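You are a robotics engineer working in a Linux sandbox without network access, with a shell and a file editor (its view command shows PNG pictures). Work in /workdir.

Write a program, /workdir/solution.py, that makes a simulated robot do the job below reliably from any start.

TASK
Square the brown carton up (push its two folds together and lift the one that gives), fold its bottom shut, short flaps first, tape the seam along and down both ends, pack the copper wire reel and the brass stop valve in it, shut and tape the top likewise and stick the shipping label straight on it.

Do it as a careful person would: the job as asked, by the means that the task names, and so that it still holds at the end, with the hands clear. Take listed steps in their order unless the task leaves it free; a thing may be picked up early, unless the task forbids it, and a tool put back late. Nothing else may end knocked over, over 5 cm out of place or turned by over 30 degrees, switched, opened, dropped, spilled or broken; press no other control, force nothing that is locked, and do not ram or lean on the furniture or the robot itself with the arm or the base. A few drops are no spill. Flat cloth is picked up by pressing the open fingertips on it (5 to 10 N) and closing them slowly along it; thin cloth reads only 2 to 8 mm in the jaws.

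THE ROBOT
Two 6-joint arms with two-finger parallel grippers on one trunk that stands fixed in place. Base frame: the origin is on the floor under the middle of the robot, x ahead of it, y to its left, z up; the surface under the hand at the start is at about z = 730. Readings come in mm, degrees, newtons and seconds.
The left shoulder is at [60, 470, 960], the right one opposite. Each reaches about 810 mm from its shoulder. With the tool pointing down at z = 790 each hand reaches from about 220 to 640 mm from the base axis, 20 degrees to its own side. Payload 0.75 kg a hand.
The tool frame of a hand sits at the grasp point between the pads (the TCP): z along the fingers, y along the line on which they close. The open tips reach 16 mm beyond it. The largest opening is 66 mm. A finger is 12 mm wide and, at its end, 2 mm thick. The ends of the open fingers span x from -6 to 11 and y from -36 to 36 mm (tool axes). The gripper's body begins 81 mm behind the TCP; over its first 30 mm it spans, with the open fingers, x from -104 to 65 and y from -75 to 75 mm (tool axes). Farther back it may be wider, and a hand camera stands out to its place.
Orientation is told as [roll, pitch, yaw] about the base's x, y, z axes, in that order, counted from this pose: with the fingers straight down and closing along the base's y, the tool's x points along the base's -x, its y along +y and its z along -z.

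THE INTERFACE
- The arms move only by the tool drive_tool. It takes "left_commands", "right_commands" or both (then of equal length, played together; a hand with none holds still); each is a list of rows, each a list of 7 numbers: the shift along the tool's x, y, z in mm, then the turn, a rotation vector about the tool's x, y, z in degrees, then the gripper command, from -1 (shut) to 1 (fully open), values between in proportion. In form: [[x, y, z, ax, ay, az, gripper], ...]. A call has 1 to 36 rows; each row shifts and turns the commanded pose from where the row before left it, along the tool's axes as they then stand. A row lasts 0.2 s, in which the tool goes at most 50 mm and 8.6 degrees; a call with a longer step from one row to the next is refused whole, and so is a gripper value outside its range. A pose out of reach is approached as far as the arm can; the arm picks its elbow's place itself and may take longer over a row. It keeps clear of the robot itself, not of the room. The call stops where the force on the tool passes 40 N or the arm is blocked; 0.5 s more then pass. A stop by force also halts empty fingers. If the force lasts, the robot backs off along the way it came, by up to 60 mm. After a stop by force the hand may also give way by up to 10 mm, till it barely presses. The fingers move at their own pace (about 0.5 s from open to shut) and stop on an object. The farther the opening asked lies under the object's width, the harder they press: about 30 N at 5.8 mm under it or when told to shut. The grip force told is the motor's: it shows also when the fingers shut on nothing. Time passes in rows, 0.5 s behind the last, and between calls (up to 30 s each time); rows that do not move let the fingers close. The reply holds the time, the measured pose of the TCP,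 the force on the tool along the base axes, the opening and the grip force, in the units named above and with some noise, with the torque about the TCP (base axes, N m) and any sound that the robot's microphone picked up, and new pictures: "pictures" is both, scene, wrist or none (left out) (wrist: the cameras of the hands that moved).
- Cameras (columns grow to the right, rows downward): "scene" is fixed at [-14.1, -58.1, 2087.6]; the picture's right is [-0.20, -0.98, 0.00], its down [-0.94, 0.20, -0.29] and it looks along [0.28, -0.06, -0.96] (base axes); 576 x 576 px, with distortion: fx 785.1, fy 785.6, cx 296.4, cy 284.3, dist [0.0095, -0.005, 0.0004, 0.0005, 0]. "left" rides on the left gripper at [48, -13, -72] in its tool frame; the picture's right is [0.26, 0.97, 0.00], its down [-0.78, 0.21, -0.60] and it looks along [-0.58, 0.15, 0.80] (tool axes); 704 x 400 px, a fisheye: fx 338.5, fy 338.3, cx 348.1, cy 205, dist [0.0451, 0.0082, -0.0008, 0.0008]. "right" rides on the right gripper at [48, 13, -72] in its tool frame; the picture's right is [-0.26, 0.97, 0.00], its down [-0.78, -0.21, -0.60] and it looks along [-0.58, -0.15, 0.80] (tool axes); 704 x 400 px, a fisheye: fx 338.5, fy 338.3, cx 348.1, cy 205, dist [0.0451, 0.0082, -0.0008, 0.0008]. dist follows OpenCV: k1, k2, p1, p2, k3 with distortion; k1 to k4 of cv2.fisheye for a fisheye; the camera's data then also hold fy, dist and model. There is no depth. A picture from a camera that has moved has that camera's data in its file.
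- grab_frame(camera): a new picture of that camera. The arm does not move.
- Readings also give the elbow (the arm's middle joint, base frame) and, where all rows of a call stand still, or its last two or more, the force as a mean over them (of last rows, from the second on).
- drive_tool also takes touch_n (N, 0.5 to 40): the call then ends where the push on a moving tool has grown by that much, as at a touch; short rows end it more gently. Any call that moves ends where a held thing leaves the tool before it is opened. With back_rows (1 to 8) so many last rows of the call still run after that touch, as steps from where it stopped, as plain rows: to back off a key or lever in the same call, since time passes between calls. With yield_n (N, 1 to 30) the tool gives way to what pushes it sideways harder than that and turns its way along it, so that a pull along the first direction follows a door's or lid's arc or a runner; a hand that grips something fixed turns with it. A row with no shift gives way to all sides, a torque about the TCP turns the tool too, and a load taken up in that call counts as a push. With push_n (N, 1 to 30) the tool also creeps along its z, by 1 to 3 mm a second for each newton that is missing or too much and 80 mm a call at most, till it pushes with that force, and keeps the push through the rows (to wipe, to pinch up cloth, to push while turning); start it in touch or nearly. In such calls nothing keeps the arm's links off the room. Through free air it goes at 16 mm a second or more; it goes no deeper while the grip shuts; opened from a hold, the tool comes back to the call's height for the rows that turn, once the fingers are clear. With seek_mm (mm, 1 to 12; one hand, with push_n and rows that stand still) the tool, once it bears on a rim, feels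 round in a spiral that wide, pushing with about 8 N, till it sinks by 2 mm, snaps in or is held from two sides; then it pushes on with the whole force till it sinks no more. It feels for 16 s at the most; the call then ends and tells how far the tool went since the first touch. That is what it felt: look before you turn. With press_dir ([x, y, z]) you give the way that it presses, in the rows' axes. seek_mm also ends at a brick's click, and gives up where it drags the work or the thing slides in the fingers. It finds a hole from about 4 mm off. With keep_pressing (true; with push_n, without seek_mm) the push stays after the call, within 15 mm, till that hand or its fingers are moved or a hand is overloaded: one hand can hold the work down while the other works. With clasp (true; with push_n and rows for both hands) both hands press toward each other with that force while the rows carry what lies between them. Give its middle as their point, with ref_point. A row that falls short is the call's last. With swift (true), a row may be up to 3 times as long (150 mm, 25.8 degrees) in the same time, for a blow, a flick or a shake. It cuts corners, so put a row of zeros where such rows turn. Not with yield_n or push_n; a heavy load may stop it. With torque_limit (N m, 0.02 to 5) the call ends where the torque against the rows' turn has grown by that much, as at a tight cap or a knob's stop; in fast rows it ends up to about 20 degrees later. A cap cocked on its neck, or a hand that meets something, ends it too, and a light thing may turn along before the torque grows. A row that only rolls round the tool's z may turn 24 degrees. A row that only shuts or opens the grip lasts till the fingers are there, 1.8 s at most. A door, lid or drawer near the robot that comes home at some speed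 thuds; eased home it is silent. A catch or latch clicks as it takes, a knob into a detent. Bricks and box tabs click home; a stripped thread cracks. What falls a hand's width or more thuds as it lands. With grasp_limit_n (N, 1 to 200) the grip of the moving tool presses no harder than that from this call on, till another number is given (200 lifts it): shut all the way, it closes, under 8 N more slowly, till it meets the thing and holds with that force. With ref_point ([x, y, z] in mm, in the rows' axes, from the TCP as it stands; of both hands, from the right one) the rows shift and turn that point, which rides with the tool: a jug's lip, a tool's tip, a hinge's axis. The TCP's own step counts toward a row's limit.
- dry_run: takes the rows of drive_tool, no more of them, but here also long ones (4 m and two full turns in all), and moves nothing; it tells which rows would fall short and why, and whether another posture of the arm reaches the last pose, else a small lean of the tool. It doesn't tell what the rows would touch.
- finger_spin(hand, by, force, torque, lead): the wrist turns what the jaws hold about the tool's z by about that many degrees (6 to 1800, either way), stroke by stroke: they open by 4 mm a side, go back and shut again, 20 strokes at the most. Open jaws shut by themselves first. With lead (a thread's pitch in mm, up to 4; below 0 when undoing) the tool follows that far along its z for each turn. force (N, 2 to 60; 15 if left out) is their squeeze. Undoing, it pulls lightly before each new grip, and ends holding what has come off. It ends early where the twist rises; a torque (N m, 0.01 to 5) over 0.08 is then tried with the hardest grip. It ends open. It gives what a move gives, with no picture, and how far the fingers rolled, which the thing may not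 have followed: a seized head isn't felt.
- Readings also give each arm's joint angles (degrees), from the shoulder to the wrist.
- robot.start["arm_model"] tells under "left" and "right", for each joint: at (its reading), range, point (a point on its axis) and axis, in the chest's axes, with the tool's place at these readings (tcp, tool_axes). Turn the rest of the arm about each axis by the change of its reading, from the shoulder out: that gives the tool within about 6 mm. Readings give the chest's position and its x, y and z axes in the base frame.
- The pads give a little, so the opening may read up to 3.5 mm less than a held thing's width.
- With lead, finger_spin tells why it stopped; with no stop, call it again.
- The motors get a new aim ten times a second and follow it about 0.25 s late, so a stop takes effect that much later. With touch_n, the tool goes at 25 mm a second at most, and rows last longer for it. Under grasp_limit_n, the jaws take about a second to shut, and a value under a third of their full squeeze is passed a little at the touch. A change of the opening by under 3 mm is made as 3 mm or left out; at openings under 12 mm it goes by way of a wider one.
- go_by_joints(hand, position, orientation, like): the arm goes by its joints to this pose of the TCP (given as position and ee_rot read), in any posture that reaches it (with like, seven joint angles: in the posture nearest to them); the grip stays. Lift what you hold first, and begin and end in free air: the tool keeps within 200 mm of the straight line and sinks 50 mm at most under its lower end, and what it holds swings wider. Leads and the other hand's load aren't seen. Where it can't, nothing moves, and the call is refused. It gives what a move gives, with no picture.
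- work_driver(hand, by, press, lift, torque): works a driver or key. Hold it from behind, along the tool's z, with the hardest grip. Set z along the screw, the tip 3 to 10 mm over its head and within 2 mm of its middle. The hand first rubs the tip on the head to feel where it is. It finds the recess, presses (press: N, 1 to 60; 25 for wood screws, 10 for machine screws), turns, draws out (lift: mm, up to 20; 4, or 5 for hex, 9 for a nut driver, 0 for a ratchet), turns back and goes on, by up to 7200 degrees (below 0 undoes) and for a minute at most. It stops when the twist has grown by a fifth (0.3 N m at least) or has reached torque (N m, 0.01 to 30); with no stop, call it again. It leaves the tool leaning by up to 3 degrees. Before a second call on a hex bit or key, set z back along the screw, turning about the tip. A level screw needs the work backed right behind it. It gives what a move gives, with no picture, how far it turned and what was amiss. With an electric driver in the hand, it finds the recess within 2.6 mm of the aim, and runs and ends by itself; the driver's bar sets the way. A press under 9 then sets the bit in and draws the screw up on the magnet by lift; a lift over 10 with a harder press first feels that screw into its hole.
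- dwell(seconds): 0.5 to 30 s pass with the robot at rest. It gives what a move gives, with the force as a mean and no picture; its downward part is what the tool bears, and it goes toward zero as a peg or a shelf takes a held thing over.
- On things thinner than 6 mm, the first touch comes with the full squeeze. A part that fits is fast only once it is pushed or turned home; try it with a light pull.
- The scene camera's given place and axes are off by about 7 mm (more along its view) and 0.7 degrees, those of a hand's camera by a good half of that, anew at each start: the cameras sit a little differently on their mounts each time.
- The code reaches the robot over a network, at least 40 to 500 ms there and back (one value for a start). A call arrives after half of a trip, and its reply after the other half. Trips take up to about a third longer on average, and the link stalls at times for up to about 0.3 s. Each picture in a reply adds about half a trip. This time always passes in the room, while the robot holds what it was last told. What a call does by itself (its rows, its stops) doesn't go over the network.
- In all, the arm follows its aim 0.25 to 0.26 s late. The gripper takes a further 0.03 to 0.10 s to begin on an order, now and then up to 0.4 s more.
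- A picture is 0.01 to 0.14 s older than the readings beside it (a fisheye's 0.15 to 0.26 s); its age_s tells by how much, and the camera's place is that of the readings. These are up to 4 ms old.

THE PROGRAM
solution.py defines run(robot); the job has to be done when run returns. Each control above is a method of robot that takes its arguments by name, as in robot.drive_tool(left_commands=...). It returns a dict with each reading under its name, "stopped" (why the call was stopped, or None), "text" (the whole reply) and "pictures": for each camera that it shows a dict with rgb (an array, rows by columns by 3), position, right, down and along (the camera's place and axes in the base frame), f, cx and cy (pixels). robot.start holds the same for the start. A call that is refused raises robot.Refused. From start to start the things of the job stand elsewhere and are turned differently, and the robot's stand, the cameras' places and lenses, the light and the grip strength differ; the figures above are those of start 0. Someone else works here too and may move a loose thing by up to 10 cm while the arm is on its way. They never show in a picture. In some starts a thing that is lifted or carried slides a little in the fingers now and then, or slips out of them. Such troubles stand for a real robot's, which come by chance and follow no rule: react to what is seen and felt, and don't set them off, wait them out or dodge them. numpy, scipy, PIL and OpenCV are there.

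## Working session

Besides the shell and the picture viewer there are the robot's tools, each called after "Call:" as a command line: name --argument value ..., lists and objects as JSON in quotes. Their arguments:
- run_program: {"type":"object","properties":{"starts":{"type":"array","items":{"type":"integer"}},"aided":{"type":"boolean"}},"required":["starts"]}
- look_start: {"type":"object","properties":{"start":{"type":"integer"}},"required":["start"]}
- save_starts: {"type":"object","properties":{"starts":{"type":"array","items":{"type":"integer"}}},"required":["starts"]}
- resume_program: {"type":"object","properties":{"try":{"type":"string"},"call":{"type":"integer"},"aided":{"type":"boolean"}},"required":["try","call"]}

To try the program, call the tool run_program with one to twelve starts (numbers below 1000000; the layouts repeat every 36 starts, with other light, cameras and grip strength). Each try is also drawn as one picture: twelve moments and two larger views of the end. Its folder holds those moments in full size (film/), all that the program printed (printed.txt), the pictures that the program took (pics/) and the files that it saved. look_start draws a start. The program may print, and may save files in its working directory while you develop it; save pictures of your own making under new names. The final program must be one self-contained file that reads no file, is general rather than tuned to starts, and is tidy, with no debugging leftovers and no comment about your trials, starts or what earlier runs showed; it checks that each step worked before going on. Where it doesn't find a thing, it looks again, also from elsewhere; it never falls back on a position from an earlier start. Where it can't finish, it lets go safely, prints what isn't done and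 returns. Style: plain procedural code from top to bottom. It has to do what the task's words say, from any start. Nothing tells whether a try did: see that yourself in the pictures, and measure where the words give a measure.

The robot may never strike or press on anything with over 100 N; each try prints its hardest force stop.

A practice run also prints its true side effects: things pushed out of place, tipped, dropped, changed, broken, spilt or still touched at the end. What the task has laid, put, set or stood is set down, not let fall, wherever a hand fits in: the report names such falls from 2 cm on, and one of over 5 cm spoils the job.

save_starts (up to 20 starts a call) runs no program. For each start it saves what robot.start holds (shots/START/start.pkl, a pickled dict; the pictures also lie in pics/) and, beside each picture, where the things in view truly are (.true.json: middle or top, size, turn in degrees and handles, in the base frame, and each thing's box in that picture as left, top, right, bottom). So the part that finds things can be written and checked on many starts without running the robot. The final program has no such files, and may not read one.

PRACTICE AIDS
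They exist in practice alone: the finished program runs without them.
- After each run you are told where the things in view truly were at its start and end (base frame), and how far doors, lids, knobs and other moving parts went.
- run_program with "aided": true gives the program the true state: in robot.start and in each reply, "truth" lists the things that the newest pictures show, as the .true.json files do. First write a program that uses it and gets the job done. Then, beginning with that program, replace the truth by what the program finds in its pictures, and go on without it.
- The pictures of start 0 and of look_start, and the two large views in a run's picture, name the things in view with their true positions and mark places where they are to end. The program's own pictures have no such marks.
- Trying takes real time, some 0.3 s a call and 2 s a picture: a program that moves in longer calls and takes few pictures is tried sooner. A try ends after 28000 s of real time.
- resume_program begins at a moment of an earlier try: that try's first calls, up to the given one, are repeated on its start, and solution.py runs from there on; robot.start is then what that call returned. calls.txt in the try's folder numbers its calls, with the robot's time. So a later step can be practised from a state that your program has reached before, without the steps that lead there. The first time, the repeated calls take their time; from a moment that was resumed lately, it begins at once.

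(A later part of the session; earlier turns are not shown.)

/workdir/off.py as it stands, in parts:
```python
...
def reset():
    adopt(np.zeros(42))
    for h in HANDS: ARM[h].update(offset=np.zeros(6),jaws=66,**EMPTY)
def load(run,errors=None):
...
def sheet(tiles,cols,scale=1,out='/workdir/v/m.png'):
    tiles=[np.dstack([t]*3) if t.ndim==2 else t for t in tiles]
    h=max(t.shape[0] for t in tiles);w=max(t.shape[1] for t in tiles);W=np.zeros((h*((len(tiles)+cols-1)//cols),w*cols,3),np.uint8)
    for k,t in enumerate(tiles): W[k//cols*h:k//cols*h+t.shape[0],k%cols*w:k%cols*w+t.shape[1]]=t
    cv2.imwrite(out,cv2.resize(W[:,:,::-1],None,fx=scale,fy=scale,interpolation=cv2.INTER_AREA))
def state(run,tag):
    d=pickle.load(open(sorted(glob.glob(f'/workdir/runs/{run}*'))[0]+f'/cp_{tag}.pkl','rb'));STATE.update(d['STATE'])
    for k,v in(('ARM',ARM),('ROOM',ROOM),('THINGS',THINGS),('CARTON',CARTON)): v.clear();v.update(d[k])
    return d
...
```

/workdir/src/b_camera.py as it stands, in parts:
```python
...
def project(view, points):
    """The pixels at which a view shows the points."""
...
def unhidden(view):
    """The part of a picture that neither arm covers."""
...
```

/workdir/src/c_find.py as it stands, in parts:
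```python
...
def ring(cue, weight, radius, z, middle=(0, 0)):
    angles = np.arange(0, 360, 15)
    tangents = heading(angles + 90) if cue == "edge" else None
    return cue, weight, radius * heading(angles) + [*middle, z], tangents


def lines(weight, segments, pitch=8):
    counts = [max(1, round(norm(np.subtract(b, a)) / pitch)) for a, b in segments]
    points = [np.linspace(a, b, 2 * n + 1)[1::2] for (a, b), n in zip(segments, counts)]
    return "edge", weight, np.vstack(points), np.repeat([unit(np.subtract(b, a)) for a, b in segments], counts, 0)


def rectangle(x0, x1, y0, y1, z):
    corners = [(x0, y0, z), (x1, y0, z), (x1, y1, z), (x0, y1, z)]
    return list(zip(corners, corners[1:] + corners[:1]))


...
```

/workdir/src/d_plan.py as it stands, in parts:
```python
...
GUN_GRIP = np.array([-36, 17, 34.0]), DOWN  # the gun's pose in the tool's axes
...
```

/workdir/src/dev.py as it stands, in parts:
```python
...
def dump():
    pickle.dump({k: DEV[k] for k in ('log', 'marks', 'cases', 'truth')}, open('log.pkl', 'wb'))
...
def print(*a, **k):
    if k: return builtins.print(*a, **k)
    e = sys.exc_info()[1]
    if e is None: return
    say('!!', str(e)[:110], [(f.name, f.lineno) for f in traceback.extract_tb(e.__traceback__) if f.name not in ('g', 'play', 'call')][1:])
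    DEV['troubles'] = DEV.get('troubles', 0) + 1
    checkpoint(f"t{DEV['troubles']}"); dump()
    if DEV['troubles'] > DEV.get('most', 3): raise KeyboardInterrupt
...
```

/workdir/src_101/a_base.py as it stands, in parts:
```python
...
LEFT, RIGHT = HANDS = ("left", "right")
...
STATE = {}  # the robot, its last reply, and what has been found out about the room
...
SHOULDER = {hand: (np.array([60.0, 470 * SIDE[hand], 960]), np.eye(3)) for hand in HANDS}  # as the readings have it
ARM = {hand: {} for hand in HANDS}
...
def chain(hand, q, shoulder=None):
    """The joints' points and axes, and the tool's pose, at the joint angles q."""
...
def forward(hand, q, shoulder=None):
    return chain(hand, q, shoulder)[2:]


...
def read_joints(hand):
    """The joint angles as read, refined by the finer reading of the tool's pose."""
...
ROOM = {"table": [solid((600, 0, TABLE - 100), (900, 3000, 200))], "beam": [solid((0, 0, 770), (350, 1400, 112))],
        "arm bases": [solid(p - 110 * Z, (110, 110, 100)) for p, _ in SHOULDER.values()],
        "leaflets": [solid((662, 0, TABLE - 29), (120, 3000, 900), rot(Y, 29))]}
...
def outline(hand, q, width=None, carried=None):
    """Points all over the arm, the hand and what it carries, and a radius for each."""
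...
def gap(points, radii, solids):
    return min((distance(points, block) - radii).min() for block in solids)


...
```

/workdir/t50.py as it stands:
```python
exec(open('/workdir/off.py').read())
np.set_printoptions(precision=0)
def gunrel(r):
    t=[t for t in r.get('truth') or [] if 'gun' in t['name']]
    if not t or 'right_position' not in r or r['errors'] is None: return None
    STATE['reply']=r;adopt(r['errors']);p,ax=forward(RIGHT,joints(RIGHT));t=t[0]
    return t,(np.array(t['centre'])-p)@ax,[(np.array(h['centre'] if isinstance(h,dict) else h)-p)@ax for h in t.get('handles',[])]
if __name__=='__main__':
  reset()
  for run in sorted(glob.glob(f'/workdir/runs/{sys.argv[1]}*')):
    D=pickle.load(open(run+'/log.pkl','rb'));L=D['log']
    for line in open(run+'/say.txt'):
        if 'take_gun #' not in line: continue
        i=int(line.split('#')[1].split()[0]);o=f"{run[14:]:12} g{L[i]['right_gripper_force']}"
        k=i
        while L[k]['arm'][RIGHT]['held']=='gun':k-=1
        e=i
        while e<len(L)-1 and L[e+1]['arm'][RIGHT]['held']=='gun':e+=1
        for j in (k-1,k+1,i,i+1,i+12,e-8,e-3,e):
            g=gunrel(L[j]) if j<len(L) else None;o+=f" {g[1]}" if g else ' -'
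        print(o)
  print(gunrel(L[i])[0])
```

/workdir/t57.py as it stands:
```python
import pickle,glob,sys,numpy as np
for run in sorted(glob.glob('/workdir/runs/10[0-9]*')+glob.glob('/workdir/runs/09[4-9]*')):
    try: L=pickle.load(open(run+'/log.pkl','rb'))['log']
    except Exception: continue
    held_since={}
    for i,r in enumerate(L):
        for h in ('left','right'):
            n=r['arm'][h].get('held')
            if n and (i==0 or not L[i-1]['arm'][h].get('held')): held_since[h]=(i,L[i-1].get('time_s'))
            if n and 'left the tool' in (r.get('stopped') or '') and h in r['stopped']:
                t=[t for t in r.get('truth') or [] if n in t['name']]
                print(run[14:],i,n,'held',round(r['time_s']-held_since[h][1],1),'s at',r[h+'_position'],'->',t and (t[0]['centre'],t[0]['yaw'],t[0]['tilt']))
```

```bash
cd /workdir; export OMP_NUM_THREADS=1 OPENBLAS_NUM_THREADS=1; sed -i "s/held_since\[h\]=(i,L\[i-1\].get('time_s'))/held_since[h]=(i,[x['time_s'] for x in L[:i] if 'time_s' in x and x['time_s'] is not None][-1] if i else 0)/" t57.py; python3 t57.py; grep -n "!!" runs/102_start23/say.txt | cut -c1-260; grep -n -A3 "out of reach" runs/102_start23/say.txt | cut -c1-300
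```

```text
101_start10 254 valve held 2.6 s at [306.6, 63.7, 842.3] -> ([258.0, 83.0, 747.0], -121.0, 60)
101_start16 299 valve held 2.0 s at [314.8, 66.3, 830.7] -> ([316.0, 67.0, 750.0], -129.0, 0)
101_start19 183 gun held 49.1 s at [341.9, -110.4, 1064.2] -> ([346.0, -166.0, 935.0], 4.0, 174)
101_start19 238 gun held 4.3 s at [394.7, -339.5, 798.6] -> ([434.0, -350.0, 759.0], 2.0, 0)
102_start10 223 reel held 3.1 s at [303.8, 8.7, 857.7] -> ([306.0, 12.0, 749.0], -116.0, 0)
102_start10 395 gun held 86.8 s at [456.4, -400.9, 1023.3] -> ([603.0, -440.0, 758.0], 9.0, 179)
102_start20 326 gun held 6.0 s at [444.9, -309.8, 866.2] -> ([482.0, -300.0, 759.0], -2.0, 0)
102_start23 148 gun held 7.7 s at [398.3, -428.9, 874.2] -> ([529.0, -343.0, 759.0], -49.0, 0)
102_start24 140 gun held 7.1 s at [436.0, -469.1, 857.7] -> ([533.0, -336.0, 759.0], -69.0, 0)
28:!! moved #98 brown carton [329.0, -173.0, 856.0] -150.0 -> [330.0, -162.0, 856.0] -146.0 tilt 90 hand 136
30:!! moved #108 brown carton [319.0, -165.0, 856.0] -143.0 -> [312.0, -172.0, 856.0] -143.0 tilt 90 hand 138
31:!! moved #112 brown carton [315.0, -171.0, 856.0] -142.0 -> [326.0, -162.0, 856.0] -142.0 tilt 90 hand 206
41:!! a move was cut short (stopped in row 31 (right hand): the held thing left the tool; the commanded pose is now  [('tape_seam', 1835), ('take_gun', 1768), ('go', 281)]
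87:!! moved #319 copper wire reel [418.0, -104.0, 755.0] -109.0 -> [410.0, -106.0, 754.0] -109.0 tilt 4 hand 135
106:!! moved #408 shipping label [475.0, 40.0, 811.0] -94.0 -> [367.0, 52.0, 815.0] -94.0 tilt 37 hand 77
108:!! a move was cut short (out of reach) [('peel_label', 1938), ('go', 281)]
111:!! moved #415 shipping label [367.0, 53.0, 816.0] -94.0 -> [389.0, 440.0, 1037.0] -1.0 tilt 90 hand 70
112:!! moved #416 shipping label [389.0, 440.0, 1037.0] -1.0 -> [312.0, -86.0, 972.0] -35.0 tilt 119 hand 53
114:!! moved #420 shipping label [312.0, -87.0, 973.0] -35.0 -> [441.0, 147.0, 1064.0] 17.0 tilt 135 hand 68
115:!! moved #423 shipping label [441.0, 147.0, 1064.0] 17.0 -> [475.0, 196.0, 879.0] -103.0 tilt 89 hand 63
116:!! moved #426 shipping label [474.0, 196.0, 879.0] -105.0 -> [472.0, 308.0, 951.0] -166.0 tilt 94 hand 84
117:!! moved #429 shipping label [472.0, 308.0, 950.0] -166.0 -> [418.0, 498.0, 967.0] -138.0 tilt 109 hand 93
118:!! moved #430 shipping label [418.0, 498.0, 967.0] -138.0 -> [424.0, 488.0, 959.0] -125.0 tilt 95 hand 89
119:!! moved #431 shipping label [424.0, 488.0, 959.0] -125.0 -> [435.0, 475.0, 959.0] -119.0 tilt 73 hand 81
120:!! moved #432 shipping label [435.0, 475.0, 959.0] -119.0 -> [418.0, 386.0, 1007.0] -12.0 tilt 110 hand 64
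121:!! moved #436 shipping label [418.0, 387.0, 1008.0] -12.0 -> [375.0, 434.0, 1034.0] 9.0 tilt 149 hand 64
122:!! moved #440 shipping label [375.0, 434.0, 1034.0] 9.0 -> [499.0, 296.0, 1024.0] 20.0 tilt 112 hand 57
123:!! moved #443 shipping label [501.0, 296.0, 1023.0] 22.0 -> [575.0, 216.0, 934.0] 92.0 tilt 101 hand 60
124:!! moved #446 shipping label [575.0, 216.0, 935.0] 88.0 -> [436.0, 36.0, 962.0] 97.0 tilt 88 hand 49
125:!! moved #447 shipping label [436.0, 36.0, 962.0] 97.0 -> [446.0, 44.0, 963.0] 95.0 tilt 103 hand 42
126:!! moved #448 shipping label [446.0, 44.0, 963.0] 95.0 -> [434.0, 42.0, 962.0] 100.0 tilt 86 hand 45
129:!! moved #450 shipping label [438.0, 42.0, 962.0] 78.0 -> [354.0, 61.0, 848.0] -108.0 tilt 109 hand 77
130:!! moved #451 shipping label [354.0, 61.0, 848.0] -108.0 -> [386.0, 58.0, 850.0] -85.0 tilt 63 hand 86
132:!! moved #452 shipping label [386.0, 58.0, 850.0] -85.0 -> [364.0, 105.0, 844.0] -49.0 tilt 97 hand 63
134:!! the label is not where it was [('peel_label', 1934), ('hover_over', 1747)]
136:!! moved #455 shipping label [365.0, 105.0, 845.0] -50.0 -> [366.0, 109.0, 908.0] -50.0 tilt 95 hand 63
137:!! moved #457 shipping label [366.0, 108.0, 910.0] -50.0 -> [400.0, 439.0, 1035.0] -1.0 tilt 91 hand 70
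138:!! moved #458 shipping label [400.0, 439.0, 1035.0] -1.0 -> [320.0, -90.0, 968.0] -25.0 tilt 119 hand 51
140:!! moved #462 shipping label [320.0, -91.0, 968.0] -25.0 -> [491.0, 219.0, 1049.0] 126.0 tilt 96 hand 66
141:!! moved #463 shipping label [491.0, 219.0, 1049.0] 126.0 -> [472.0, 237.0, 1036.0] 145.0 tilt 93 hand 43
142:!! moved #464 shipping label [472.0, 237.0, 1036.0] 145.0 -> [447.0, 257.0, 1047.0] 156.0 tilt 100 hand 23
143:!! moved #465 shipping label [447.0, 257.0, 1047.0] 156.0 -> [537.0, 243.0, 894.0] 12.0 tilt 118 hand 41
144:!! moved #468 shipping label [531.0, 241.0, 890.0] 5.0 -> [460.0, 349.0, 931.0] -73.0 tilt 91 hand 74
145:!! moved #471 shipping label [464.0, 346.0, 931.0] -93.0 -> [410.0, 520.0, 951.0] -95.0 tilt 91 hand 81
146:!! moved #472 shipping label [410.0, 520.0, 951.0] -95.0 -> [419.0, 519.0, 952.0] -80.0 tilt 77 hand 79
147:!! moved #473 shipping label [419.0, 519.0, 952.0] -80.0 -> [406.0, 515.0, 951.0] -75.0 tilt 97 hand 78
148:!! moved #474 shipping label [406.0, 515.0, 951.0] -75.0 -> [424.0, 434.0, 1007.0] -4.0 tilt 110 hand 64
149:!! moved #478 shipping label [424.0, 435.0, 1007.0] -4.0 -> [377.0, 477.0, 1034.0] 16.0 tilt 149 hand 65
150:!! moved #482 shipping label [377.0, 477.0, 1033.0] 17.0 -> [520.0, 356.0, 1023.0] 28.0 tilt 112 hand 58
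151:!! moved #485 shipping label [523.0, 357.0, 1022.0] 32.0 -> [608.0, 291.0, 935.0] 107.0 tilt 101 hand 61
152:!! moved #488 shipping label [608.0, 291.0, 936.0] 108.0 -> [496.0, 89.0, 963.0] 107.0 tilt 87 hand 50
153:!! moved #489 shipping label [496.0, 89.0, 963.0] 107.0 -> [503.0, 101.0, 963.0] 111.0 tilt 102 hand 42
154:!! moved #490 shipping label [503.0, 101.0, 963.0] 111.0 -> [492.0, 97.0, 963.0] 106.0 tilt 85 hand 45
157:!! moved #492 shipping label [497.0, 97.0, 960.0] 98.0 -> [366.0, 49.0, 847.0] -43.0 tilt 102 hand 78
158:!! moved #493 shipping label [366.0, 49.0, 847.0] -43.0 -> [364.0, 61.0, 846.0] -57.0 tilt 92 hand 81
160:!! moved #494 shipping label [364.0, 61.0, 846.0] -57.0 -> [368.0, 104.0, 844.0] -50.0 tilt 92 hand 61
162:!! the label is not where it was [('peel_label', 1934), ('hover_over', 1747)]
164:!! moved #497 shipping label [366.0, 103.0, 845.0] -50.0 -> [367.0, 106.0, 908.0] -49.0 tilt 95 hand 62
165:!! moved #499 shipping label [367.0, 106.0, 909.0] -49.0 -> [401.0, 439.0, 1034.0] -1.0 tilt 92 hand 70
166:!! moved #500 shipping label [401.0, 439.0, 1034.0] -1.0 -> [318.0, -91.0, 968.0] -25.0 tilt 119 hand 52
168:!! moved #504 shipping label [319.0, -92.0, 969.0] -25.0 -> [373.0, 155.0, 1045.0] 145.0 tilt 100 hand 22
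169:!! moved #506 shipping label [373.0, 153.0, 1044.0] 148.0 -> [385.0, 135.0, 1037.0] 132.0 tilt 87 hand 35
170:!! moved #507 shipping label [385.0, 135.0, 1037.0] 132.0 -> [453.0, 122.0, 893.0] -6.0 tilt 117 hand 41
171:!! moved #510 shipping label [447.0, 122.0, 889.0] -13.0 -> [411.0, 245.0, 933.0] -86.0 tilt 90 hand 75
172:!! moved #513 shipping label [412.0, 245.0, 933.0] -107.0 -> [411.0, 429.0, 956.0] -89.0 tilt 92 hand 83
173:!! moved #515 shipping label [415.0, 428.0, 955.0] -63.0 -> [409.0, 419.0, 955.0] -65.0 tilt 96 hand 77
174:!! moved #516 shipping label [409.0, 419.0, 955.0] -65.0 -> [409.0, 338.0, 1009.0] 2.0 tilt 115 hand 60
175:!! moved #520 shipping label [408.0, 339.0, 1009.0] 6.0 -> [376.0, 396.0, 1027.0] 45.0 tilt 121 hand 61
176:!! moved #522 shipping label [377.0, 398.0, 1025.0] 78.0 -> [373.0, 425.0, 1010.0] 121.0 tilt 97 hand 34
177:!! moved #524 shipping label [368.0, 425.0, 1009.0] 109.0 -> [478.0, 238.0, 1021.0] 113.0 tilt 81 hand 55
178:!! moved #525 shipping label [478.0, 238.0, 1021.0] 113.0 -> [486.0, 253.0, 1016.0] 99.0 tilt 97 hand 46
179:!! moved #527 shipping label [483.0, 254.0, 1016.0] 91.0 -> [536.0, 152.0, 936.0] 92.0 tilt 101 hand 58
180:!! moved #530 shipping label [537.0, 152.0, 937.0] 92.0 -> [372.0, -22.0, 792.0] -22.0 tilt 106 hand 203
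182:!! a move was cut short (stopped in row 7 (right hand): the force on the tool passed its limit at 40 N (the readi [('take_stock', 2011), ('look_around', 1362), ('travel', 426), ('sweep', 407)]
107:   #408 t1145.2   left hand out of reach, approached as far as the arm can: row 21 (row 21: the arm would meet the robot's body; short by 6.0 mm and 0.0 degrees)
108:!! a move was cut short (out of reach) [('peel_label', 1938), ('go', 281)]
109-== t2 call 410 t1147.1
110:   #411 t1148.3   left hand out of reach, approached as far as the arm can: row 2 (row 2: the arm would meet the robot's body; short by 8.0 mm and 0.0 degrees)
111-!! moved #415 shipping label [367.0, 53.0, 816.0] -94.0 -> [389.0, 440.0, 1037.0] -1.0 tilt 90 hand 70
112-!! moved #416 shipping label [389.0, 440.0, 1037.0] -1.0 -> [312.0, -86.0, 972.0] -35.0 tilt 119 hand 53
113-   seen True [395.9, -146.0] yaw 6.6 sh 0 fl [90. 90. 90. 90.] sc 0.36 err [1.9, 5.0, 0.6] true sh 0 [95. 95. 91. 90.] z52
```

```bash
cd /workdir; export OMP_NUM_THREADS=1 OPENBLAS_NUM_THREADS=1; cat > t58.py <<'E'
exec(open('/workdir/off.py').read())
reset()
for run in sorted(glob.glob('/workdir/runs/*')):
    try: L=pickle.load(open(run+'/log.pkl','rb'))['log']
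    except Exception: continue
    for i,r in enumerate(L):
        if "robot's body" in r.get('text',''):
            for h in HANDS:
                if h+' hand out of reach' in r['text'] and 'arm' in r:
                    STATE['reply']=r
                    try:
                        q=read_joints(h);pts,_,p,ax=chain(h,q,SHOULDER[h]);o,rad=outline(h,q,0,[])
                        print(run[14:],i,h,'q',q,'elbow',pts[2],'wrist',pts[4],'tcp',p,'gap beam',round(gap(o,rad,ROOM['beam'])),'minx',o[o[:,0].argmin()])
                    except Exception as e: print(e)
E
python3 t58.py | tail -20; python3 - <<'E'
import pickle,glob,json
for k in range(36):
    f=glob.glob(f'/workdir/shots/{k}/pics/*scene*.true.json')
    if not f: continue
    T=json.load(open(f[0])); T=T if isinstance(T,list) else T.get('things',T)
    print(k,[(t['centre'][:2],t['yaw']) for t in T if 'label'==t['name'][-5:]],end='; ')
E
```

```text
071_start1 14 left q [ 85.3  66.3  43.2 -71.2  79.8  15.9] elbow [  84.5  172.2 1025.5] wrist [ 107.6 -109.7  925.5] tcp [ 294.3 -106.7  853.8] gap beam -1 minx [ 64.1 420.4 970.9]
102_start23 408 left q [  77.5   31.7  121.1 -119.1   51.4   72.5] elbow [ 105.1  266.2 1183.7] wrist [134.7 132.4 916.8] tcp [295.   40.2 840.6] gap beam -1 minx [ 67.5 436.  997.3]
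102_start23 411 left q [  77.6   31.7  121.1 -118.8   51.5   72.2] elbow [ 104.9  266.3 1183.8] wrist [134.5 132.4 916.9] tcp [295.2  41.  840.7] gap beam -1 minx [ 67.5 436.  997.3]
0 [([545.0, 59.0], -120.0)]; 1 [([565.0, 255.0], -90.0)]; 2 [([505.0, 211.0], -87.0)]; 3 [([561.0, 100.0], -86.0)]; 4 [([515.0, 105.0], -90.0)]; 5 [([565.0, 136.0], -89.0)]; 6 [([515.0, 105.0], -90.0)]; 7 [([532.0, 183.0], -94.0)]; 8 [([544.0, 120.0], -95.0)]; 9 [([581.0, 180.0], -71.0)]; 10 [([506.0, 201.0], -108.0)]; 11 [([515.0, 155.0], -90.0)]; 12 [([479.0, 286.0], -121.0)]; 13 [([548.0, 258.0], -122.0)]; 14 [([515.0, 155.0], -90.0)]; 15 [([555.0, 148.0], -78.0)]; 16 [([510.0, 87.0], -62.0)]; 17 [([565.0, 155.0], -90.0)]; 18 [([513.0, 153.0], -75.0)]; 19 [([550.0, 119.0], -82.0)]; 20 [([566.0, 201.0], -91.0)]; 21 [([481.0, 70.0], -77.0)]; 22 [([483.0, 259.0], -100.0)]; 23 [([474.0, 40.0], -96.0)]; 24 [([489.0, 98.0], -120.0)]; 25 [([564.0, 75.0], -89.0)]; 26 [([597.0, 192.0], -91.0)]; 27 [([481.0, 140.0], -58.0)]; 28 [([496.0, 212.0], -93.0)]; 29 [([474.0, 201.0], -111.0)]; 30 [([515.0, 155.0], -90.0)]; 31 [([543.0, 189.0], -85.0)]; 32 [([501.0, 148.0], -79.0)]; 33 [([560.0, 114.0], -86.0)]; 34 [([444.0, 139.0], -106.0)]; 35 [([503.0, 96.0], -71.0)]; 
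```

View /workdir/start0/pics/000_scene.png

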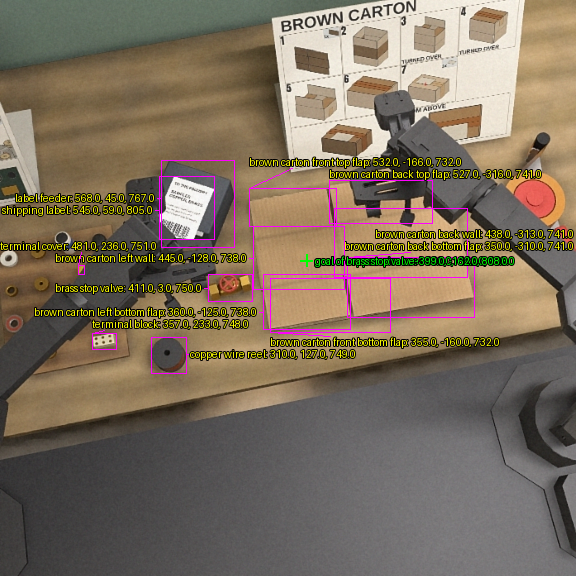

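```bash
cd /workdir; export OMP_NUM_THREADS=1 OPENBLAS_NUM_THREADS=1; python3 t50.py 101 | cut -c1-170; grep -n "take_gun\|lay_strip\|put_gun\|!! [a-z]" runs/101_start19/say.txt | grep -v moved | cut -c1-200; cat src/b_camera.py | sed -n 1,200p | grep -n "def \|^[A-Z]" 
```

```text
101_start10  g32.8 [-34.  22.   3.] [-35.  15.   8.] [-35.  15.   8.] [-38.  15.  10.] [-41.  15.   9.] [-42.  10.   7.] [-44.   9.   8.] [-42.  23.   5.]
101_start11  g32.5 [-26.  13.   3.] [-29.  12.  -1.] [-29.  13.  -2.] [-34.  13.  -2.] [-33.  15.  -1.] [-34.  13.   1.] [-37.   8.   2.] [-31.  13.   5.]
101_start11  g33.4 [-24.  14.   6.] [-27.  12.   1.] [-28.  13.   1.] [-31.  12.   0.] [-31.  14.   2.] [-31.  12.   4.] [-35.   8.   4.] [-29.  14.   6.]
101_start11  g32.8 [-26.  13.   4.] [-29.  12.  -0.] [-29.  13.  -0.] [-33.  12.  -1.] [-32.  14.   2.] [-33.  14.  -0.] [-32.  13.   1.] [-28.  14.   4.]
101_start11  g32.9 [-26.  14.   2.] [-29.  12.  -2.] [-30.  13.  -3.] [-34.  12.  -3.] [-33.  13.   0.] [-33.  13.   1.] [-38.   7.   2.] [-32.  13.   4.]
101_start12  g30.6 [-40.  19.   6.] [-40.  20.  14.] [-40.  19.  14.] [-38.  20.  14.] [-40.  20.  14.] [-40.  20.  14.] [-41.  20.  14.] [-40.  20.  14.]
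101_start13  g33.3 [-33.  19.   4.] [-33.  17.   6.] [-33.  16.   7.] [-35.  16.   7.] [-36.  17.   6.] [-37.  13.   6.] [-38.  12.   7.] [-37.  19.   6.]
101_start13  g33.4 [-34.  20.   3.] [-34.  16.   5.] [-34.  17.   6.] [-36.  17.   5.] [-37.  17.   6.] [-39.  13.   6.] [-40.  11.   6.] [-39.  19.   4.]
101_start15  g33.1 [-32.  14.   4.] [-33.  16.   2.] [-33.  16.   2.] [-34.  15.   3.] [-37.  15.   3.] [-40.  11.   4.] [-41.  10.   2.] [-39.  15.   6.]
101_start15  g33.5 [-35.  14.   5.] [-36.  16.   3.] [-36.  16.   3.] [-36.  15.   4.] [-37.  16.   4.] [-41.   9.   5.] [-42.  10.   3.] [-41.  14.   5.]
101_start16  g20.5 [-34.  18.   5.] [-33.  16.   9.] [-34.  16.   8.] [-37.  14.   8.] [-34.  26.   8.] [-51.  -2.   9.] [-54.  -1.  10.] [-51.  19.   6.]
101_start16  g19.5 [-34.  19.   4.] [-35.  16.   8.] [-34.  16.   7.] [-37.  15.   8.] [-34.  26.   8.] [-50.  -1.   8.] [-53.   3.   7.] [-50.  20.   6.]
101_start17  g31.8 [-35.  19.   4.] [-35.  17.   9.] [-34.  17.   9.] [-36.  16.   9.] [-39.  16.   8.] [-40.  13.   8.] [-44.   9.   9.] [-41.  20.   5.]
101_start17  g31.8 [-38.  19.   1.] [-38.  17.   6.] [-38.  17.   7.] [-38.  16.   6.] [-41.  17.   6.] [-45.   7.   5.] [-48.   7.   5.] [-45.  21.   3.]
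101_start18  g33.1 [-37.  23.   5.] [-35.  18.  11.] [-35.  18.  11.] [-34.  15.  12.] [-36.  16.  10.] [-40.  11.   8.] [-42.  13.  11.] [-42.  23.   5.]
101_start18  g33.1 [-36.  23.   5.] [-34.  18.  12.] [-34.  18.  12.] [-33.  16.  12.] [-36.  16.  10.] [-40.  11.   8.] [-41.  13.  11.] [-43.  23.   6.]
101_start18  g32.3 [-37.  23.   4.] [-36.  18.  11.] [-36.  18.  11.] [-35.  16.  11.] [-39.  17.  11.] [-42.   9.   8.] [-45.  13.  11.] [-46.  23.   5.]
101_start19  g33.1 [-43.  18.   4.] [-37.  19.  29.] [-37.  18.  31.] [-35.  18.  30.] [-41.  20.  26.] [-33.  24.  28.] [-105.  -92.  -46.] [-105.  -96.  -44.]
101_start19  g33.2 [-41.  17.   6.] [-38.  22.  10.] [-38.  21.   9.] [-35.  20.   8.] [-39.  21.   8.] [-44.  13.   9.] [-44.  15.  10.] [-111.   20.    8.]
101_start2   g33.4 [-39.  17.   5.] [-38.  20.   5.] [-38.  20.   5.] [-37.  20.   6.] [-39.  20.   5.] [-41.  18.   4.] [-42.  16.   3.] [-44.  18.   5.]
101_start2   g33.0 [-37.  17.   2.] [-37.  19.   4.] [-38.  20.   4.] [-35.  20.   4.] [-37.  20.   3.] [-41.  14.   2.] [-41.  16.   1.] [-44.  18.   3.]
101_start7   g28.2 [-35.  14.   3.] [-35.  15.   2.] [-38.  16.   2.] [-42.  16.   0.] [-46.  18.   1.] [-52.   9.   4.] [-54.   6.   4.] [-49.  14.   4.]
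101_start7   g27.8 [-32.  14.   4.] [-33.  15.   3.] [-32.  16.   3.] [-36.  17.   2.] [-40.  18.   2.] [-46.   6.   5.] [-47.   8.   6.] [-42.  14.   5.]
101_start7   g28.0 [-33.  14.   4.] [-34.  16.   1.] [-35.  16.   2.] [-36.  16.   1.] [-42.  17.   2.] [-46.   8.   5.] [-48.   7.   6.] [-43.  14.   5.]
101_start8   g25.9 [-39.  17.   5.] [-36.  19.   8.] [-35.  18.   8.] [-34.  18.   8.] [-40.  18.   9.] [-49.   4.  10.] [-49.   6.   9.] [-48.  19.  16.]
101_start8   g26.5 [-39.  18.   5.] [-36.  20.   8.] [-36.  18.   8.] [-36.  18.   8.] [-41.  19.   8.] [-50.   4.  10.] [-48.   7.   9.] [-51.  19.   7.]
{'name': 'red tape gun', 'centre': [485.0, -404.0, 999.0], 'size': [307.0, 125.0, 58.0], 'yaw': -24.0, 'tilt': 90, 'foot_top_z': [856.0, 1143.0], 'handles': [[408.0, -369
44:   take_gun #169 w 0.0 21.7
47:!! a move was cut short (stopped in row 33 (right hand): the held thing left the tool; the commanded pose is now  [('tape_seam', 1781), ('lay_strip', 1758), ('go', 281)]
62:!! a move was cut short (stopped in row 12 (right hand): the held thing left the tool; the commanded pose is now  [('tape_seam', 1780), ('take_gun', 1713), ('go', 281)]
72:   take_gun #294 w 0.0 21.7
76:   lay_strip #318 w 0.0 23.2
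77:   put_gun_back #324 w 0.0 42.8
122:!! there is no room to lift the gun [('tape_seam', 1780), ('take_gun', 1701), ('hover_over', 1684), ('way_for', 1697), ('best_lifting_way', 1175), ('choose', 1144)]
128:!! there is no room to lift the gun [('tape_seam', 1780), ('take_gun', 1701), ('hover_over', 1684), ('way_for', 1697), ('best_lifting_way', 1175), ('choose', 1144)]
5:def project(view, points):
20:def rays(view, pixels):
31:def displaced(pose, error):
35:def camera_pose(view, errors):
48:def adopt(errors):
54:def corners(solids):
64:def blot(free, view, parts):
73:def unhidden(view):
88:def settle_view(view):
94:def photograph(*cameras):
105:def features(view):
119:def match(views, found, slack):
147:def total(index, values):
153:def adjust(views, sightings, errors, tolerances):
183:def calibrate(views):
```

```bash
cd /workdir; export OMP_NUM_THREADS=1 OPENBLAS_NUM_THREADS=1; sed -n 28,104p src/b_camera.py; cat > t59.py <<'E'
exec(open('/workdir/off.py').read())
tiles=[]
for run in ('101_start19','101_start13'):
    d=state(run,3);V,_=load(run,d['STATE']['errors']);L=pickle.load(open(f'/workdir/runs/{run}/log.pkl','rb'))['log']
    held=[v for v in V if v['camera']=='right' and (L[v['index']]['arm'][RIGHT]['held']=='gun' or L[min(v['index']+1,len(L)-1)]['arm'][RIGHT]['held']=='gun')]
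    print([v['index'] for v in held]);tiles+=[v['rgb'] for v in held[:2]]
sheet(tiles,2,0.8)
E
python3 t59.py
```

```text
    return np.column_stack([d * (np.sin(t) / r)[:, None], np.cos(t)])


def displaced(pose, error):
    return pose[0] + error[:3], Rotation.from_rotvec(error[3:], degrees=True).as_matrix() @ pose[1]


def camera_pose(view, errors):
    """Where a view was truly taken from. The errors are those of each arm's joints, shoulder and camera mount,
    and those of the scene camera, six of each."""
    if view["camera"] == "scene":
        return displaced(view["given"], errors[36:])
    hand = view["camera"]
    offset, shoulder, mount = errors[:36].reshape(2, 3, 6)[HANDS.index(hand)]
    p, axes = forward(hand, view["joints"][hand], SHOULDER[hand])
    mount = displaced((axes.T @ (view["given"][0] - p), axes.T @ view["given"][1]), mount)
    p, axes = forward(hand, view["joints"][hand] + offset, displaced(SHOULDER[hand], shoulder))
    return p + axes @ mount[0], axes @ mount[1]


def adopt(errors):
    STATE["errors"] = errors
    for hand, (offset, shoulder, _) in zip(HANDS, errors[:36].reshape(2, 3, 6)):
        ARM[hand].update(offset=offset, shoulder=displaced(SHOULDER[hand], shoulder))


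def corners(solids):
    """The corners of the solids, cut into pieces so small that a lens leaves their edges straight."""
    pieces = []
    for middle, axes, half in solids:
        counts = np.ceil(half / 30).astype(int)
        for cell in grid(*map(range, counts)):
            pieces.append(middle + ((2 * (cell + grid(*[[0, 1]] * 3)) / counts - 1) * half) @ axes.T)
    return pieces


def blot(free, view, parts):
    """Takes the outlines of the parts out of a picture's mask."""
    for part in parts:
        part = part[unit(part - view["pose"][0]) @ view["pose"][1][:, 2] > 0.1]
        if len(part) > 2:
            cv2.fillConvexPoly(free, cv2.convexHull(project(view, part).astype(np.int32)), 0)
    return free


def unhidden(view):
    """The part of a picture that neither arm covers."""
    free = np.ones(view["rgb"].shape[:2], np.uint8)
    for hand in HANDS:
        q = view["joints"][hand] + ARM[hand]["offset"]
        p, axes = forward(hand, q)
        parts = [finger[k:k + 12] for finger in fingers(view["jaws"][hand]) for k in range(0, 24, 6)]
        parts += [shell(-28, 28, *sorted([s * view["jaws"][hand] / 2, s * (view["jaws"][hand] / 2 + 22)]), -70, -48, 8)
                  for s in (1, -1)]
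        blot(free, view, [part @ axes.T + p for part in parts + ARM[hand]["carried"]])
        if hand != view["camera"]:
            blot(free, view, corners(arm_solids(hand, q)[1:]))
    return cv2.erode(free, np.ones((13, 13)), borderValue=0)


def settle_view(view):
    view["pose"] = camera_pose(view, STATE["errors"])
    view["free"] = unhidden(view)
    return view


def photograph(*cameras):
    views = []
    for camera in cameras:
        picture = call("grab_frame", camera=camera)["pictures"][camera]
        u, _, v = np.linalg.svd(np.column_stack([picture["right"], picture["down"], picture["along"]]))
        views.append(settle_view(dict(picture, camera=camera, maps={}, given=(np.array(picture["position"]), u @ v),
                                      joints={hand: read_joints(hand) for hand in HANDS},
                                      jaws={hand: opening(hand) for hand in HANDS})))
    return views


[166, 172, 237, 292, 297]
[123, 129, 296, 302]
```

View /workdir/v/m.png

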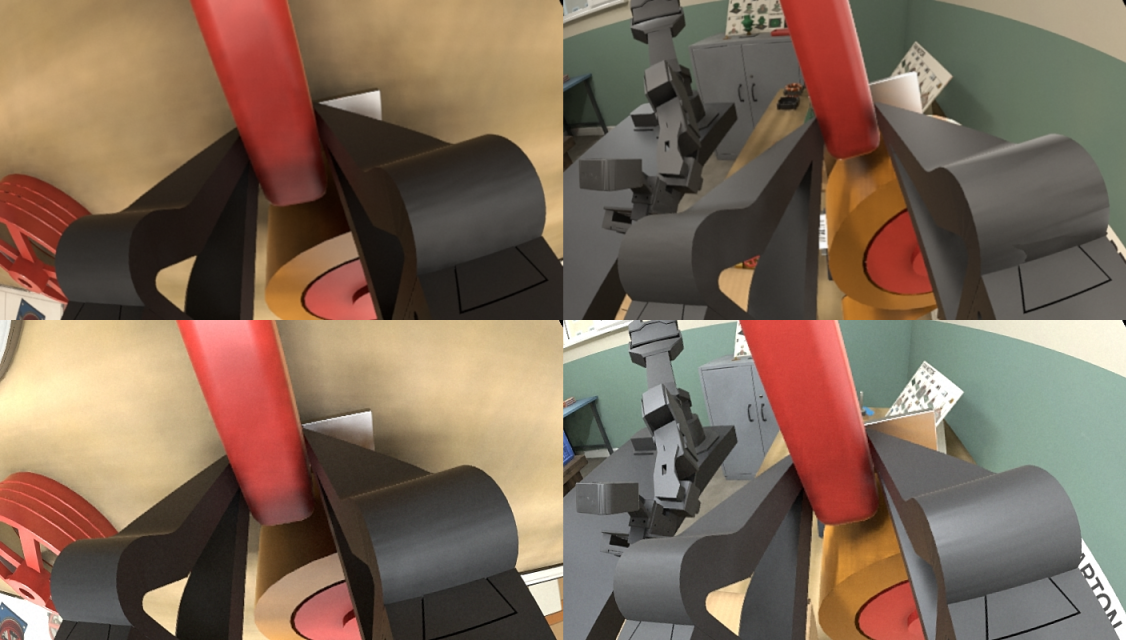

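```bash
cd /workdir; export OMP_NUM_THREADS=1 OPENBLAS_NUM_THREADS=1; cat > t60.py <<'E'
exec(open('/workdir/t50.py').read().split("if __name__")[0])
np.set_printoptions(precision=1)
C=[]
for run in sorted(glob.glob('/workdir/runs/10[12]*')):
    name=run[14:];d=state(name,3);V,_=load(name,d['STATE']['errors']);L=pickle.load(open(run+'/log.pkl','rb'))['log']
    for v in V:
        i=v['index']
        if v['camera']=='right' and (L[i]['arm'][RIGHT]['held']=='gun' or L[min(i+1,len(L)-1)]['arm'][RIGHT]['held']=='gun'):
            t=[t for t in L[i].get('truth') or [] if 'gun' in t['name']] or [v['truth']['red tape gun']]
            p,ax=forward(RIGHT,v['joints'][RIGHT]+ARM[RIGHT]['offset']);t=t[0]
            for h in HANDS: ARM[h]['carried']=[]
            C.append(dict(run=name,i=i,lifted=L[i]['arm'][RIGHT]['held']=='gun',view=dict(v,free=unhidden(v),truth=None),tool=(p,ax),centre=(t['centre']-p)@ax,handle=(t['handles'][0]-p)@ax,colour=STATE['right colour']))
pickle.dump(C,open('/tmp/held.pkl','wb'));print(len(C))
E
python3 t60.py; cat > t61.py <<'E'
exec(open('/workdir/off.py').read())
reset();C=pickle.load(open('/tmp/held.pkl','rb'))
tiles=[]
for c in [c for c in C if c['run'] in('101_start13','102_start27')][:6]:
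    v=c['view'];p,ax=c['tool'];im=v['rgb'].copy();im[v['free']==0]//=2
    pts=np.vstack([lines(1,rectangle(-152,-24,-28,-6,46),3)[2],ring('edge',1,37.5,53,(36,8))[2],ring('edge',1,55,53,(36,8))[2]])
    for u in project(v,p+(pts@GUN_GRIP[1].T+GUN_GRIP[0])@ax.T): cv2.circle(im,tuple(u.astype(int)),1,(0,255,255),-1)
    tiles.append(im[:,150:600]);print(c['run'],c['i'],c['centre'],c['handle'])
sheet(tiles,3,1)
E
python3 t61.py
```

```text
105
101_start13 123 [-33.1  18.9   4.3] [60.8  2.9  4.2]
101_start13 129 [-35.7  17.4   6.4] [58.7  1.2  7.4]
101_start13 296 [-33.8  19.6   2.8] [59.9  2.7  3. ]
101_start13 302 [-36.2  16.8   3.9] [57.9  1.3  6.1]
102_start27 173 [-41.8  11.3   5.2] [52.2 -4.1  5.5]
102_start27 178 [-39.   25.2   1.2] [54.7  7.7  0.2]
```

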